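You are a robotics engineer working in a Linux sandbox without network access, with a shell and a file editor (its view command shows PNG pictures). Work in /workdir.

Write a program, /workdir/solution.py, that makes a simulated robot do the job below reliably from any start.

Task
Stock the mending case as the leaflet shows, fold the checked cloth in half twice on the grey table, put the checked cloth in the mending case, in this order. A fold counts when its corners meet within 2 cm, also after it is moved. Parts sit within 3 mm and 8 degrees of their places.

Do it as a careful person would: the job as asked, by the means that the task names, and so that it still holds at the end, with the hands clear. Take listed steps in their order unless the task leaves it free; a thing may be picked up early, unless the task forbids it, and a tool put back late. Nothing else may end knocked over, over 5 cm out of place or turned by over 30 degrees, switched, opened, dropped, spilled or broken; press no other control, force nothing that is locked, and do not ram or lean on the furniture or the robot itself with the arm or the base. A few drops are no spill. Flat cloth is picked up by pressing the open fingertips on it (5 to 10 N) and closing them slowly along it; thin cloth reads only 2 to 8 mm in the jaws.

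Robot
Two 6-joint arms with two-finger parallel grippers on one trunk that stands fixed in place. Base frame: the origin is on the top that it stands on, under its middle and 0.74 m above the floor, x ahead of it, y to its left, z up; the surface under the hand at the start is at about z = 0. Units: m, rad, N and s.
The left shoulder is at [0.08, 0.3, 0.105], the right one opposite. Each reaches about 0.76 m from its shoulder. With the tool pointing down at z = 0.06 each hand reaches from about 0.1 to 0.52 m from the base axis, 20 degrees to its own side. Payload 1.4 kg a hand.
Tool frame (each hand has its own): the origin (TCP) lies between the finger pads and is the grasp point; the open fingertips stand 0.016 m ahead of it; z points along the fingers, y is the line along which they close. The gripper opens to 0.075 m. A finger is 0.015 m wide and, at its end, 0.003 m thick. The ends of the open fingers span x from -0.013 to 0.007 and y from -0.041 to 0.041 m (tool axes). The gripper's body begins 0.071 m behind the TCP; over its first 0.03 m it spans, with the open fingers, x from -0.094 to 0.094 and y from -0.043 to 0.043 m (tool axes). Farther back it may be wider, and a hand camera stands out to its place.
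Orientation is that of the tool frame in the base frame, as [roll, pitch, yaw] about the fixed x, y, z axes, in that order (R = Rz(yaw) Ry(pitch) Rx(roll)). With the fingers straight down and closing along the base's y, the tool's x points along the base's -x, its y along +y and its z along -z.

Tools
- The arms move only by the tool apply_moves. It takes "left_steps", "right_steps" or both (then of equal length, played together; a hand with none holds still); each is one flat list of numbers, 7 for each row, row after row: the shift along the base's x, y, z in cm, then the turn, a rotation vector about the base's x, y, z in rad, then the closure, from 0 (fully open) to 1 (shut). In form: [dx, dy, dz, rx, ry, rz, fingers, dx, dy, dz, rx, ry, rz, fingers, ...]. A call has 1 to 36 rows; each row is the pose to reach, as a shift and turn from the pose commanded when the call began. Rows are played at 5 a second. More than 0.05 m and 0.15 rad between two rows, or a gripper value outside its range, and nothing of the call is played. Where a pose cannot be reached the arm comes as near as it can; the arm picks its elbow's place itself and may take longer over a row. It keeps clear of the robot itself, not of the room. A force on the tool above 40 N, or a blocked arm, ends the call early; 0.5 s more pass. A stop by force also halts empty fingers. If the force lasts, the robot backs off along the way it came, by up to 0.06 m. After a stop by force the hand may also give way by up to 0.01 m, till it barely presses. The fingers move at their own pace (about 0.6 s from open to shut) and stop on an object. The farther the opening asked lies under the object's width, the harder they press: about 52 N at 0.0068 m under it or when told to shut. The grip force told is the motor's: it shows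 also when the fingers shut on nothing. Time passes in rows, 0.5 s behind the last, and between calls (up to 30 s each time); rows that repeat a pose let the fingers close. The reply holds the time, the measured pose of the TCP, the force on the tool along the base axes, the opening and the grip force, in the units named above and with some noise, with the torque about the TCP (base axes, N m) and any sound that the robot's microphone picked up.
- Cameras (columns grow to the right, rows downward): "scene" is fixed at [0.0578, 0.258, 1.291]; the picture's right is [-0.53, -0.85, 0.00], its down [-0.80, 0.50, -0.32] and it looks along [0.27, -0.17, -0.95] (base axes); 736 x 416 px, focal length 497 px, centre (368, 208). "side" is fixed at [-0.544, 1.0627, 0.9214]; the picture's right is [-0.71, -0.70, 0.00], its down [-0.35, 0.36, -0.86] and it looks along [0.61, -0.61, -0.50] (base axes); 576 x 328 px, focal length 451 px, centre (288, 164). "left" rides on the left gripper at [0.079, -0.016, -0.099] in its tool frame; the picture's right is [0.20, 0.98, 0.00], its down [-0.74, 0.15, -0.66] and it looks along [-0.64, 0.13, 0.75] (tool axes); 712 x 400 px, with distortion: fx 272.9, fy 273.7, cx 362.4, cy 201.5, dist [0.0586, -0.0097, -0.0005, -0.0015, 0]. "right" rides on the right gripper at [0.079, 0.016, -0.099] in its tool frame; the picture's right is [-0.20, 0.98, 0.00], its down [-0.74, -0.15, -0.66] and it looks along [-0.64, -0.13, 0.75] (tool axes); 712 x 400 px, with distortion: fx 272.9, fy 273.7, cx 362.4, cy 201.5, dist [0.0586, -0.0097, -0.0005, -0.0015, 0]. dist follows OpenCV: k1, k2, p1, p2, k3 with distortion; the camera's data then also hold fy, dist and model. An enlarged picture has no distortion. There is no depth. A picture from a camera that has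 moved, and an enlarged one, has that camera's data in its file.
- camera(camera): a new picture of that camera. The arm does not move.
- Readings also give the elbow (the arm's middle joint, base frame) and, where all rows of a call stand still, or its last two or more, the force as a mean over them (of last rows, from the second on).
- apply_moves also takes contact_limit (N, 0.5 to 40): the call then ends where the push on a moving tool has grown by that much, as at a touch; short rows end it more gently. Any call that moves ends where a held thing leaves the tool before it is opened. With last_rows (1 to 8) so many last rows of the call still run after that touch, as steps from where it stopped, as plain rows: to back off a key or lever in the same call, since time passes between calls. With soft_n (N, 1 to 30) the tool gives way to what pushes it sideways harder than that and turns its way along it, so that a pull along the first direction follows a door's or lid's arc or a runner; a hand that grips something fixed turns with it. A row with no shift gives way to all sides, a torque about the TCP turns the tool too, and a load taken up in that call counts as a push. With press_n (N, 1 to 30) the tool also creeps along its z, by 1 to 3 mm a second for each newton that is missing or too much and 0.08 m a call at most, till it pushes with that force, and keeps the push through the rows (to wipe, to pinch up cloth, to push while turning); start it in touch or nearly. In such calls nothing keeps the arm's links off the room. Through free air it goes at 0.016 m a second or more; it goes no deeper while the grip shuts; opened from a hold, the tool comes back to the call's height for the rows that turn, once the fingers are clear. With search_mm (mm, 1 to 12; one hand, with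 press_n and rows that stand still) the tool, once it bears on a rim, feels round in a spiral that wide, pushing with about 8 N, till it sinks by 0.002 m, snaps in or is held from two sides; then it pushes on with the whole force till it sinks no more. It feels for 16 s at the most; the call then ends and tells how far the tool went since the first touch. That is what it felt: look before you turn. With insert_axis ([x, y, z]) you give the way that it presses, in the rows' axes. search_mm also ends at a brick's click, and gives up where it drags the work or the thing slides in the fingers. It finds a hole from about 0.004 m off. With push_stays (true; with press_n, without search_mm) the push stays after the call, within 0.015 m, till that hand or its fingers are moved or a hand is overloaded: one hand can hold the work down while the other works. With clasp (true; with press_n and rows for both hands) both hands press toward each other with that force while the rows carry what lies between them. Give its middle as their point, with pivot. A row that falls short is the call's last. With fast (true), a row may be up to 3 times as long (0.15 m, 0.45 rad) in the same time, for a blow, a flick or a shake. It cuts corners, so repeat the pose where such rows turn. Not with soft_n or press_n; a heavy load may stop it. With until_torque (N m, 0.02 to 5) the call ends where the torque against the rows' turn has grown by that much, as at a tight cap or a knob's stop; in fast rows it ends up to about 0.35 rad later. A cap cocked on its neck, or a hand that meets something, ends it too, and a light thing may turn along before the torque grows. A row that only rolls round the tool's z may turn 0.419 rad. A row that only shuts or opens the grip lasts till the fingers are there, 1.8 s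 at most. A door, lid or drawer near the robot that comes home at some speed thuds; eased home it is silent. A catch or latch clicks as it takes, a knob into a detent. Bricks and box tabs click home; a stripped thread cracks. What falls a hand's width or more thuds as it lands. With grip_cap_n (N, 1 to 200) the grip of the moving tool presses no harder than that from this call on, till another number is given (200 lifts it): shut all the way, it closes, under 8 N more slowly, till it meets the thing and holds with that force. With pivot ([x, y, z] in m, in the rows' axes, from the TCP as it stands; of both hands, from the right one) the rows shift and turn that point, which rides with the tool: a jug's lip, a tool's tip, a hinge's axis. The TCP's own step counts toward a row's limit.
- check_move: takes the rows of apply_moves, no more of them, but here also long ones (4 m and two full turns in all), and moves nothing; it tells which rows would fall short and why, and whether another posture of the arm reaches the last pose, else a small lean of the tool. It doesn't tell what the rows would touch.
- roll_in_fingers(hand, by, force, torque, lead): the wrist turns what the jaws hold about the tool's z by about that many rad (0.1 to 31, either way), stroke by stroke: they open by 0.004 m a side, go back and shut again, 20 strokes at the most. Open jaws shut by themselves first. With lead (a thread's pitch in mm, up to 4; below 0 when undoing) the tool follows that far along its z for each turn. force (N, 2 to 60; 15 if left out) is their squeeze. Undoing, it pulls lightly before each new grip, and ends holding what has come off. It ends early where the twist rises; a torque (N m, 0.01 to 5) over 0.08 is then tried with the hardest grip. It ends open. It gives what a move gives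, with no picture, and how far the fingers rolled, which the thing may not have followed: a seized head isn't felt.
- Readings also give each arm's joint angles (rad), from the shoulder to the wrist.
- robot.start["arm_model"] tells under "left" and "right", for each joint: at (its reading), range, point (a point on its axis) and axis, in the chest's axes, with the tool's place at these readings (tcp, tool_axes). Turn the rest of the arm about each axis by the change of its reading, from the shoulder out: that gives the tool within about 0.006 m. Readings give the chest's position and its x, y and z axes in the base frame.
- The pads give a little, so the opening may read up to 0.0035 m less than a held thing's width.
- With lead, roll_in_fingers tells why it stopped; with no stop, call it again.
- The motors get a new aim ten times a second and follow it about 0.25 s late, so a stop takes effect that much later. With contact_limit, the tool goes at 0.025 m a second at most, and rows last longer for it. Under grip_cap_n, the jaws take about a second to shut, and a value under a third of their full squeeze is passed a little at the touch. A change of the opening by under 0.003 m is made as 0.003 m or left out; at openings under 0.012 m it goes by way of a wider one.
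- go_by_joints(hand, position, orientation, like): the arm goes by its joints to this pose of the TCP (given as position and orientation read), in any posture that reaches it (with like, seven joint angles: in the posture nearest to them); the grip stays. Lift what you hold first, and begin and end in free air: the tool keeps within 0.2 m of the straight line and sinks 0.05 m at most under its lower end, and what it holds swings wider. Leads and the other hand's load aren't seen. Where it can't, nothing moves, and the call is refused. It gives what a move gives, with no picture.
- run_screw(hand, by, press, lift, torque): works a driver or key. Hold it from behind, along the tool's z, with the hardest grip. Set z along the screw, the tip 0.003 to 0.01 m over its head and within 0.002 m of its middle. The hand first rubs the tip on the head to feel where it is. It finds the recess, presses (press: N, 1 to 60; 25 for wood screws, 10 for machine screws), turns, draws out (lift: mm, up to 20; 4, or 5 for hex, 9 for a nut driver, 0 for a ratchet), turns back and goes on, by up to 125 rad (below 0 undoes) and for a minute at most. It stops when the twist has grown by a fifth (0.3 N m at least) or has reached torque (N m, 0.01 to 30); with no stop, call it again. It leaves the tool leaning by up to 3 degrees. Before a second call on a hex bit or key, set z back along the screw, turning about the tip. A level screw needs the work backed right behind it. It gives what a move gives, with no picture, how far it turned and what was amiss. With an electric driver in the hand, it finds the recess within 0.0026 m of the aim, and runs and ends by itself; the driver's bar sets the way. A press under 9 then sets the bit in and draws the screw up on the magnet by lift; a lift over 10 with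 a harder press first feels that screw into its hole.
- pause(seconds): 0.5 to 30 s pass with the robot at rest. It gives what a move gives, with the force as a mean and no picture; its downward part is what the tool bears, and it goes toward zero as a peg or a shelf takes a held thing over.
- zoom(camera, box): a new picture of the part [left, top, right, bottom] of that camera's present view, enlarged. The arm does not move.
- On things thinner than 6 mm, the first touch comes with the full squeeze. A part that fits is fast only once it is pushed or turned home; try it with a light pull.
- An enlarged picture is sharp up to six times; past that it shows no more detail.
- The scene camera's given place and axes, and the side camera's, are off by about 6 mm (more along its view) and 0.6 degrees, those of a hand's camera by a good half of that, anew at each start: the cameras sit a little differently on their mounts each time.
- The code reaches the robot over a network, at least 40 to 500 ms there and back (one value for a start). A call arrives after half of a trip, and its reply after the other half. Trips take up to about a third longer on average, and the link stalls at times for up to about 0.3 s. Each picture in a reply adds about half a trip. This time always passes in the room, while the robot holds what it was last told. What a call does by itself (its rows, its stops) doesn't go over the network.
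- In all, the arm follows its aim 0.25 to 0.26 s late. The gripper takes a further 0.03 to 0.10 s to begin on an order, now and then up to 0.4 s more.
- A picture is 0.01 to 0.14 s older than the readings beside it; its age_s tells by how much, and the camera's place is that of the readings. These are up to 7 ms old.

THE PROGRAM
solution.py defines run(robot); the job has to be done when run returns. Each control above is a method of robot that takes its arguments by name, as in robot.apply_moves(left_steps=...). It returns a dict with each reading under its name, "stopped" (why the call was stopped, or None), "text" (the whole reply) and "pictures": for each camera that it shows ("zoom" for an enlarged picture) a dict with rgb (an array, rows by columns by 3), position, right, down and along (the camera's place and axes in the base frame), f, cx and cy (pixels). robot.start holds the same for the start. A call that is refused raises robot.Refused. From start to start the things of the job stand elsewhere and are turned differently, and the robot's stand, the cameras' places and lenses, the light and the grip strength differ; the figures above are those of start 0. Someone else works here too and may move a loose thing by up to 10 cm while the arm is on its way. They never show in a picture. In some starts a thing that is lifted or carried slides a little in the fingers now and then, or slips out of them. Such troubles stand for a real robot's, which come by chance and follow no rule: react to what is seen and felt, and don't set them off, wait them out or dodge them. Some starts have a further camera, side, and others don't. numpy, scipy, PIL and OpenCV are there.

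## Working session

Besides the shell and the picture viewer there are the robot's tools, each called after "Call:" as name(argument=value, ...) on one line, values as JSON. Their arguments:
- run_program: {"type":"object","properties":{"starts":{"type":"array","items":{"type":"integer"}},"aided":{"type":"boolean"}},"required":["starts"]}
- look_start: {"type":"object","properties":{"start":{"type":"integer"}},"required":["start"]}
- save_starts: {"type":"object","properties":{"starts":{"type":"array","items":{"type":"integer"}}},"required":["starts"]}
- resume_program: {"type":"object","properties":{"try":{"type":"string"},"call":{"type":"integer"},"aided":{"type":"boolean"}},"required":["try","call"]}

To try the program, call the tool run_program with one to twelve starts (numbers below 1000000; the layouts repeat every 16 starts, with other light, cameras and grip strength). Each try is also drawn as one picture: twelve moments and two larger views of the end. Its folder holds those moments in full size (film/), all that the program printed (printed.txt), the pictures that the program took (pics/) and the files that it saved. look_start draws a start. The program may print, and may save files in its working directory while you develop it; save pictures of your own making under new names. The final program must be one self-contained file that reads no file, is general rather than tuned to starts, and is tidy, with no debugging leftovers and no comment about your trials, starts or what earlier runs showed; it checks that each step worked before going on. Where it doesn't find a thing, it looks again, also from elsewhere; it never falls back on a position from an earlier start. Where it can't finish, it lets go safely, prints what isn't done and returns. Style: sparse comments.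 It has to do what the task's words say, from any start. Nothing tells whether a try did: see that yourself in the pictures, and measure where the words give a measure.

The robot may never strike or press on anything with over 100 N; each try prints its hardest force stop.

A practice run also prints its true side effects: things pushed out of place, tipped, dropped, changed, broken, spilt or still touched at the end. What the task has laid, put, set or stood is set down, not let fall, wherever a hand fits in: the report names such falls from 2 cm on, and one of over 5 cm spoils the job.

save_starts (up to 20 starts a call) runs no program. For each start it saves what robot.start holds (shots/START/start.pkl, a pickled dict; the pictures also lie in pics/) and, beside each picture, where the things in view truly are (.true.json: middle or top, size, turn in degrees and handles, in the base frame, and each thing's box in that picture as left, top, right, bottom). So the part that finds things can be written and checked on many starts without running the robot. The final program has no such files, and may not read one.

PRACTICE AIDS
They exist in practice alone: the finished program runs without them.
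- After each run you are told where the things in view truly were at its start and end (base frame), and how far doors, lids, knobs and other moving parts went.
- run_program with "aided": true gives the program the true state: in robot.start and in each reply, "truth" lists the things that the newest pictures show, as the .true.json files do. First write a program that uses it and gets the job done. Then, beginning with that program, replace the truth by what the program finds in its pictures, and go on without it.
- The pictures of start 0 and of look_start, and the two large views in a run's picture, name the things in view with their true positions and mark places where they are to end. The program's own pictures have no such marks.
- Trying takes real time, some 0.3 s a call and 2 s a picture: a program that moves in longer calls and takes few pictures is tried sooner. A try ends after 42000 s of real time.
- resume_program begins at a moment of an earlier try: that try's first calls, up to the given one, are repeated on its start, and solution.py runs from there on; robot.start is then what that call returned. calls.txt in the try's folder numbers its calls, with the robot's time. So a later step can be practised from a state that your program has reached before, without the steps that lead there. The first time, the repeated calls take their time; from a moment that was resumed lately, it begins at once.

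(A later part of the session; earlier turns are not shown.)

Call:
run_program(starts=[13,29,45,61], aided=true)

```text
start 13: the program ran to its end; ended at 210 s after 137 calls; force stops 0; side effects: none; picture: runs/024_start13/film.png
truly, at the start (base frame, m): cotton spool middle [0.056, -0.473, 0.017], turned -27.0 degrees; cotton spool middle [0.288, -0.62, 0.017], turned 107.0 degrees; cotton spool middle [0.468, -0.498, 0.017], turned 150.0 degrees; cotton spool middle [0.14, -0.47, 0.017], turned 128.0 degrees; cotton spool middle [0.198, -0.545, 0.017], turned -156.0 degrees; pin pot middle [0.396, -0.567, 0.013], turned 113.0 degrees; thimble middle [0.585, -0.343, 0.011], turned 150.0 degrees; needle tube middle [0.487, -0.581, 0.031], turned -117.0 degrees; tape measure middle [0.256, -0.475, 0.008], turned 70.0 degrees; checked cloth middle [0.334, 0.066, 0.001], its own corners [[0.168, 0.244, 0.002], [0.159, -0.089, 0.001], [0.491, -0.105, 0.001], [0.5, 0.229, 0.001]], 100% lying open; grey table top [0.298, -0.07, 0.0], turned -90.0 degrees; mending case top [0.391, -0.292, 0.005], turned -90.0 degrees; mending kit leaflet middle [0.613, 0.055, 0.143], turned -87.0 degrees
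truly, at the end (base frame, m): cotton spool middle [0.056, -0.473, 0.017], turned -27.0 degrees; cotton spool middle [0.288, -0.62, 0.017], turned 107.0 degrees; cotton spool middle [0.468, -0.498, 0.017], turned 150.0 degrees; cotton spool middle [0.14, -0.47, 0.017], turned 128.0 degrees; cotton spool middle [0.198, -0.545, 0.017], turned -156.0 degrees; pin pot middle [0.396, -0.567, 0.013], turned 113.0 degrees; thimble middle [0.585, -0.343, 0.011], turned 150.0 degrees; needle tube middle [0.487, -0.581, 0.031], turned -117.0 degrees; tape measure middle [0.256, -0.475, 0.008], turned 70.0 degrees; checked cloth middle [0.323, 0.072, 0.002], its own corners [[0.166, 0.25, 0.002], [0.156, -0.078, 0.001], [0.463, -0.102, 0.001], [0.494, 0.222, 0.001]], 96% lying open; grey table top [0.298, -0.07, 0.0], turned -90.0 degrees; mending case top [0.391, -0.292, 0.005], turned -90.0 degrees; mending kit leaflet middle [0.613, 0.055, 0.143], turned -87.0 degrees; mending case middle [0.348, -0.292, 0.017], turned -90.0 degrees

start 29: the program ran to its end; ended at 219 s after 137 calls; force stops 0; side effects: none; picture: runs/024_start29/film.png
truly, at the start (base frame, m): cotton spool middle [0.056, -0.473, 0.017], turned -27.0 degrees; cotton spool middle [0.288, -0.62, 0.017], turned 107.0 degrees; cotton spool middle [0.468, -0.498, 0.017], turned 150.0 degrees; cotton spool middle [0.14, -0.47, 0.017], turned 128.0 degrees; cotton spool middle [0.198, -0.545, 0.017], turned -156.0 degrees; pin pot middle [0.396, -0.567, 0.013], turned 113.0 degrees; thimble middle [0.585, -0.343, 0.011], turned 150.0 degrees; needle tube middle [0.487, -0.581, 0.031], turned -117.0 degrees; tape measure middle [0.256, -0.475, 0.008], turned 70.0 degrees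; checked cloth middle [0.334, 0.066, 0.001], its own corners [[0.168, 0.244, 0.002], [0.159, -0.089, 0.001], [0.491, -0.105, 0.001], [0.5, 0.229, 0.001]], 100% lying open; grey table top [0.298, -0.07, 0.0], turned -90.0 degrees; mending case top [0.391, -0.292, 0.005], turned -90.0 degrees; mending kit leaflet middle [0.613, 0.055, 0.143], turned -87.0 degrees
truly, at the end (base frame, m): cotton spool middle [0.056, -0.473, 0.017], turned -27.0 degrees; cotton spool middle [0.288, -0.62, 0.017], turned 107.0 degrees; cotton spool middle [0.468, -0.498, 0.017], turned 150.0 degrees; cotton spool middle [0.14, -0.47, 0.017], turned 128.0 degrees; cotton spool middle [0.198, -0.545, 0.017], turned -156.0 degrees; pin pot middle [0.396, -0.567, 0.013], turned 113.0 degrees; thimble middle [0.585, -0.343, 0.011], turned 150.0 degrees; needle tube middle [0.487, -0.581, 0.031], turned -117.0 degrees; tape measure middle [0.256, -0.475, 0.008], turned 70.0 degrees; checked cloth middle [0.31, 0.06, 0.002], its own corners [[0.138, 0.224, 0.002], [0.149, -0.1, 0.001], [0.465, -0.096, 0.002], [0.467, 0.227, 0.001]], 98% lying open; grey table top [0.298, -0.07, 0.0], turned -90.0 degrees; mending case top [0.391, -0.292, 0.005], turned -90.0 degrees; mending kit leaflet middle [0.613, 0.055, 0.143], turned -87.0 degrees; mending case middle [0.348, -0.292, 0.017], turned -90.0 degrees

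start 45: the program ran to its end; ended at 202 s after 136 calls; force stops 0; side effects: none; picture: runs/024_start45/film.png
truly, at the start (base frame, m): cotton spool middle [0.056, -0.473, 0.017], turned -27.0 degrees; cotton spool middle [0.288, -0.62, 0.017], turned 107.0 degrees; cotton spool middle [0.468, -0.498, 0.017], turned 150.0 degrees; cotton spool middle [0.14, -0.47, 0.017], turned 128.0 degrees; cotton spool middle [0.198, -0.545, 0.017], turned -156.0 degrees; pin pot middle [0.396, -0.567, 0.013], turned 113.0 degrees; thimble middle [0.585, -0.343, 0.011], turned 150.0 degrees; needle tube middle [0.487, -0.581, 0.031], turned -117.0 degrees; tape measure middle [0.256, -0.475, 0.008], turned 70.0 degrees; checked cloth middle [0.334, 0.066, 0.001], its own corners [[0.168, 0.244, 0.002], [0.159, -0.089, 0.001], [0.491, -0.105, 0.001], [0.5, 0.229, 0.001]], 100% lying open; grey table top [0.298, -0.07, 0.0], turned -90.0 degrees; mending case top [0.391, -0.292, 0.005], turned -90.0 degrees; mending kit leaflet middle [0.613, 0.055, 0.143], turned -87.0 degrees
truly, at the end (base frame, m): cotton spool middle [0.056, -0.473, 0.017], turned -27.0 degrees; cotton spool middle [0.288, -0.62, 0.017], turned 107.0 degrees; cotton spool middle [0.468, -0.498, 0.017], turned 150.0 degrees; cotton spool middle [0.14, -0.47, 0.017], turned 128.0 degrees; cotton spool middle [0.198, -0.545, 0.017], turned -156.0 degrees; pin pot middle [0.396, -0.567, 0.013], turned 113.0 degrees; thimble middle [0.585, -0.343, 0.011], turned 150.0 degrees; needle tube middle [0.487, -0.581, 0.031], turned -117.0 degrees; tape measure middle [0.256, -0.475, 0.008], turned 70.0 degrees; checked cloth middle [0.327, 0.068, 0.002], its own corners [[0.166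, 0.244, 0.002], [0.157, -0.085, 0.001], [0.472, -0.096, 0.006], [0.495, 0.224, 0.001]], 98% lying open; grey table top [0.298, -0.07, 0.0], turned -90.0 degrees; mending case top [0.391, -0.292, 0.005], turned -90.0 degrees; mending kit leaflet middle [0.613, 0.055, 0.143], turned -87.0 degrees; mending case middle [0.348, -0.292, 0.017], turned -90.0 degrees

start 61: the program ran to its end; ended at 206 s after 136 calls; force stops 0; side effects: none; picture: runs/024_start61/film.png
truly, at the start (base frame, m): cotton spool middle [0.056, -0.473, 0.017], turned -27.0 degrees; cotton spool middle [0.288, -0.62, 0.017], turned 107.0 degrees; cotton spool middle [0.468, -0.498, 0.017], turned 150.0 degrees; cotton spool middle [0.14, -0.47, 0.017], turned 128.0 degrees; cotton spool middle [0.198, -0.545, 0.017], turned -156.0 degrees; pin pot middle [0.396, -0.567, 0.013], turned 113.0 degrees; thimble middle [0.585, -0.343, 0.011], turned 150.0 degrees; needle tube middle [0.487, -0.581, 0.031], turned -117.0 degrees; tape measure middle [0.256, -0.475, 0.008], turned 70.0 degrees; checked cloth middle [0.334, 0.066, 0.001], its own corners [[0.168, 0.244, 0.002], [0.159, -0.089, 0.001], [0.491, -0.105, 0.001], [0.5, 0.229, 0.001]], 100% lying open; grey table top [0.298, -0.07, 0.0], turned -90.0 degrees; mending case top [0.391, -0.292, 0.005], turned -90.0 degrees; mending kit leaflet middle [0.613, 0.055, 0.143], turned -87.0 degrees
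truly, at the end (base frame, m): cotton spool middle [0.056, -0.473, 0.017], turned -27.0 degrees; cotton spool middle [0.288, -0.62, 0.017], turned 107.0 degrees; cotton spool middle [0.468, -0.498, 0.017], turned 150.0 degrees; cotton spool middle [0.14, -0.47, 0.017], turned 128.0 degrees; cotton spool middle [0.198, -0.545, 0.017], turned -156.0 degrees; pin pot middle [0.396, -0.567, 0.013], turned 113.0 degrees; thimble middle [0.585, -0.343, 0.011], turned 150.0 degrees; needle tube middle [0.487, -0.581, 0.031], turned -117.0 degrees; tape measure middle [0.256, -0.475, 0.008], turned 70.0 degrees; checked cloth middle [0.331, 0.071, 0.002], its own corners [[0.171, 0.249, 0.002], [0.159, -0.079, 0.001], [0.467, -0.096, 0.003], [0.499, 0.222, 0.001]], 97% lying open; grey table top [0.298, -0.07, 0.0], turned -90.0 degrees; mending case top [0.391, -0.292, 0.005], turned -90.0 degrees; mending kit leaflet middle [0.613, 0.055, 0.143], turned -87.0 degrees; mending case middle [0.348, -0.292, 0.017], turned -90.0 degrees
```

```bash
cd /workdir; python3 cl.py 024 'xx'; cat > t29.py <<'E'
from devlib import *
ims=[]
for n in sys.argv[2:]:
    V=[m for m in runviews(f'{sys.argv[1]}_start{n}') if m['who'][-1]=='close']
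    for k in (1,2):
      for m in V[k::3]:
        im=cv2.imread(m['file']); h,w=im.shape[:2]; ims.append(np.ascontiguousarray(im[:,w//2-h*5//8:w//2+h*5//8]))
mont(ims,'v/a.png',8,250)
E
python3 t29.py 024 13 29 45 61
```

```text
== 13
NOTE l [0.025, 0.006, 0, 8, 9] tilt 0.001 z 0.0 off -0.1 gap 4.0 1.6
NOTE l [0.032, 0.006, 0, 8, 9] tilt -0.0 z -1.5 off -1.4 gap 2.2 2.2
NOTE l [0.039, 0.006, 0, 8, 9] tilt -0.0 z 0.7 off -0.4 gap 4.2 2.2
NOTE l [0.046, 0.006, 0, 8, 9] tilt 0.01 z -2.1 off 2.4 gap 2.2 2.2
NOTE r [0.025, 0.006, 0, 8, 9] tilt 0.005 z 0.9 off 0.8 gap 7.6 1.8
NOTE r [0.032, 0.006, 0, 8, 9] tilt 0.004 z 0.5 off 0.8 gap 2.2 2.0
NOTE r [0.039, 0.006, 0, 8, 9] tilt 0.0 z 1.1 off -1.3 gap 4.8 2.2
NOTE r [0.046, 0.006, 0, 8, 9] tilt 0.0 z 0.3 off 1.0 gap 8.6 8.6
== 29
NOTE l [0.025, 0.006, 0.03, 8, 9] tilt 0.028 z -2.9 off -0.1 gap 2.0 1.8
NOTE l [0.032, 0.006, 0.03, 8, 9] tilt 0.026 z -4.6 off -0.8 gap 2.9 2.9
NOTE l [0.039, 0.006, 0.03, 8, 9] tilt 0.022 z -2.2 off -1.3 gap 4.2 2.1
NOTE l [0.046, 0.006, 0.03, 8, 9] tilt 0.04 z -4.8 off 2.7 gap 7.3 7.3
NOTE r [0.025, 0.006, 0.03, 8, 9] tilt 0.027 z 0.4 off -0.4 gap 8.1 1.6
NOTE r [0.032, 0.006, 0.03, 8, 9] tilt 0.025 z 0.0 off -0.7 gap 2.1 2.1
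NOTE r [0.039, 0.006, 0.03, 8, 9] tilt 0.027 z 0.8 off -0.5 gap 4.2 2.2
NOTE r [0.046, 0.006, 0.03, 8, 9] tilt 0.034 z 0.2 off 3.1 gap 8.6 8.5
== 45
NOTE stopped in row 1 (left hand): the held thing left the tool; the comman
NOTE l [0.025, 0.006, 0.06, 8, 9] tilt 0.056 z -0.3 off -1.4 gap -1000 17.9
NOTE l [0.032, 0.006, 0.06, 8, 9] tilt 0.057 z -1.4 off 0.5 gap 1.8 1.8
NOTE l [0.039, 0.006, 0.06, 8, 9] tilt 0.06 z 1.1 off 0.5 gap 4.2 2.1
NOTE l [0.046, 0.006, 0.06, 8, 9] tilt 0.06 z -2.0 off -0.1 gap 3.8 2.2
NOTE r [0.025, 0.006, 0.06, 8, 9] tilt 0.056 z -0.2 off -1.1 gap 7.0 1.6
NOTE r [0.032, 0.006, 0.06, 8, 9] tilt 0.05 z -0.7 off -1.3 gap 2.2 2.2
NOTE r [0.039, 0.006, 0.06, 8, 9] tilt 0.055 z 0.8 off -1.3 gap 2.2 2.2
NOTE r [0.046, 0.006, 0.06, 8, 9] tilt 0.055 z 0.4 off 2.3 gap 3.8 2.2
== 61
NOTE l [0.025, 0.006, 0.03, 12, 9] tilt 0.028 z 0.3 off -0.5 gap 5.4 1.8
NOTE l [0.032, 0.006, 0.03, 12, 9] tilt 0.028 z -0.8 off 0.1 gap 2.4 2.1
NOTE l [0.039, 0.006, 0.03, 12, 9] tilt 0.03 z 1.0 off -0.1 gap 5.4 2.4
NOTE l [0.046, 0.006, 0.03, 12, 9] tilt 0.04 z -0.5 off 3.0 gap 8.7 8.7
NOTE r [0.025, 0.006, 0.03, 12, 9] tilt 0.023 z -0.3 off -0.1 gap 7.2 1.8
NOTE r [0.032, 0.006, 0.03, 12, 9] tilt 0.026 z -1.1 off -0.2 gap 3.3 2.1
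NOTE r [0.039, 0.006, 0.03, 12, 9] tilt 0.024 z -0.5 off -0.0 gap 2.1 2.1
NOTE r [0.046, 0.006, 0.03, 12, 9] tilt 0.038 z -0.9 off 2.1 gap 4.2 2.1
```

View /workdir/v/a.png

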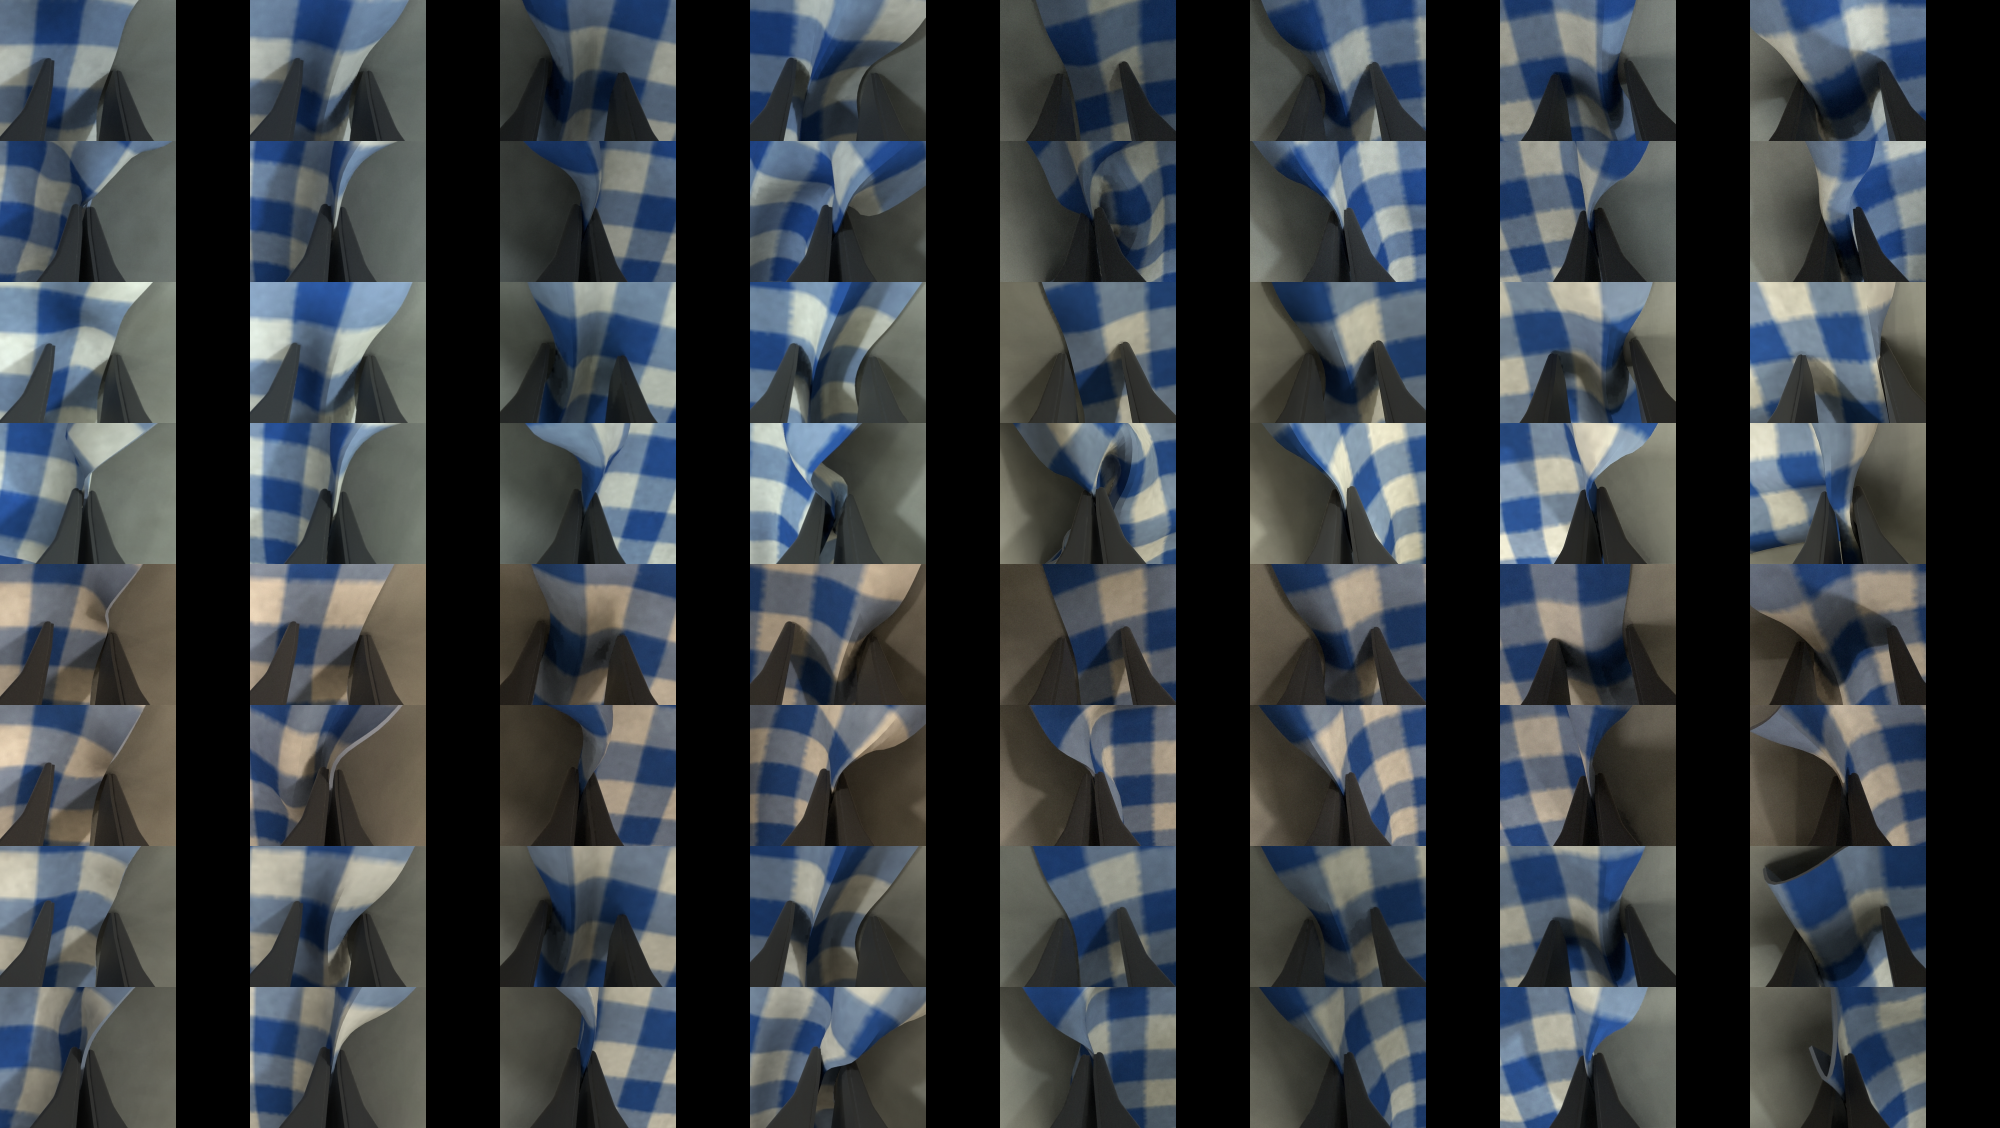

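```bash
cd /workdir
cat > t30.py <<'E'
from devlib import *
ims=[]
def bl(v):
    t=tint(v.soft)-v.cast; return np.clip((t[...,1]-.02)/.1,0,1)*np.clip((-t[...,0]-.04)/.08,0,1),t
L=[shot(i,c) for i in (1,2,5,7,9,12,17,19,20,22,26,31) for c in ('scene','left')]
for r in ('023_start13','023_start61','023_start93'):
    V=runviews(r) 
for v in L:
    b,t=bl(v); m=b>.9; x=t[...,1][m]; 
    ims.append(np.hstack([cv2.resize(bgr(v),(320,180)),cv2.resize(np.repeat((b*255).astype(np.uint8)[...,None],3,2),(320,180),interpolation=cv2.INTER_AREA)]))
    if m.sum()>3000 and v.size[0]==712: print(np.percentile(x,[15,35,85]).round(2),np.percentile(t[...,0][m],[85,65,15]).round(2),v.cast.round(2))
mont(ims,'v/a.png',3,640)
E
python3 t30.py; cat mont.py
```

```text
pictures 22 views 19
pictures 22 views 19
[0.14 0.15 0.56] [-0.12 -0.14 -0.58] [ 0.02 -0.  ]
[0.16 0.16 0.56] [-0.14 -0.15 -0.58] [ 0.01 -0.02]
[0.14 0.15 0.56] [-0.13 -0.15 -0.58] [0.01 0.01]
[0.16 0.17 0.55] [-0.15 -0.16 -0.53] [ 0.04 -0.07]
[0.13 0.14 0.56] [-0.13 -0.14 -0.58] [0.02 0.03]
[0.12 0.13 0.55] [-0.12 -0.14 -0.56] [ 0.15 -0.07]
[0.13 0.16 0.54] [-0.12 -0.14 -0.57] [-0.03  0.04]
[0.13 0.21 0.53] [-0.13 -0.19 -0.57] [-0.07  0.11]
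[0.17 0.18 0.6 ] [-0.14 -0.15 -0.59] [ 0.03 -0.05]
[0.13 0.14 0.54] [-0.14 -0.15 -0.59] [ 0.07 -0.02]
[0.12 0.13 0.54] [-0.13 -0.14 -0.57] [-0.05  0.08]
[0.15 0.16 0.55] [-0.12 -0.13 -0.56] [ 0.05 -0.04]
import sys,cv2,numpy as np,os
def mont(fs,out,cols=2,w=736,label=True):
    ims=[]
    for f in fs:
        im=cv2.imread(f) if isinstance(f,str) else f
        h=int(w*416/736)
        s=min(w/im.shape[1],h/im.shape[0])
        im=cv2.resize(im,None,fx=s,fy=s,interpolation=cv2.INTER_AREA if s<1 else cv2.INTER_LINEAR)[:h,:w]
        c=np.zeros((h,w,3),np.uint8); c[:im.shape[0],:im.shape[1]]=im
        if label and isinstance(f,str): cv2.putText(c,os.path.basename(f)[:-4],(3,12),0,.45,(0,255,255),1)
        ims.append(c)
    while len(ims)%cols: ims.append(ims[0]*0)
    cv2.imwrite(out,np.vstack([np.hstack(ims[i:i+cols]) for i in range(0,len(ims),cols)]))
if __name__=='__main__':
    mont(sys.argv[4:],sys.argv[1],int(sys.argv[2]),int(sys.argv[3]))
```

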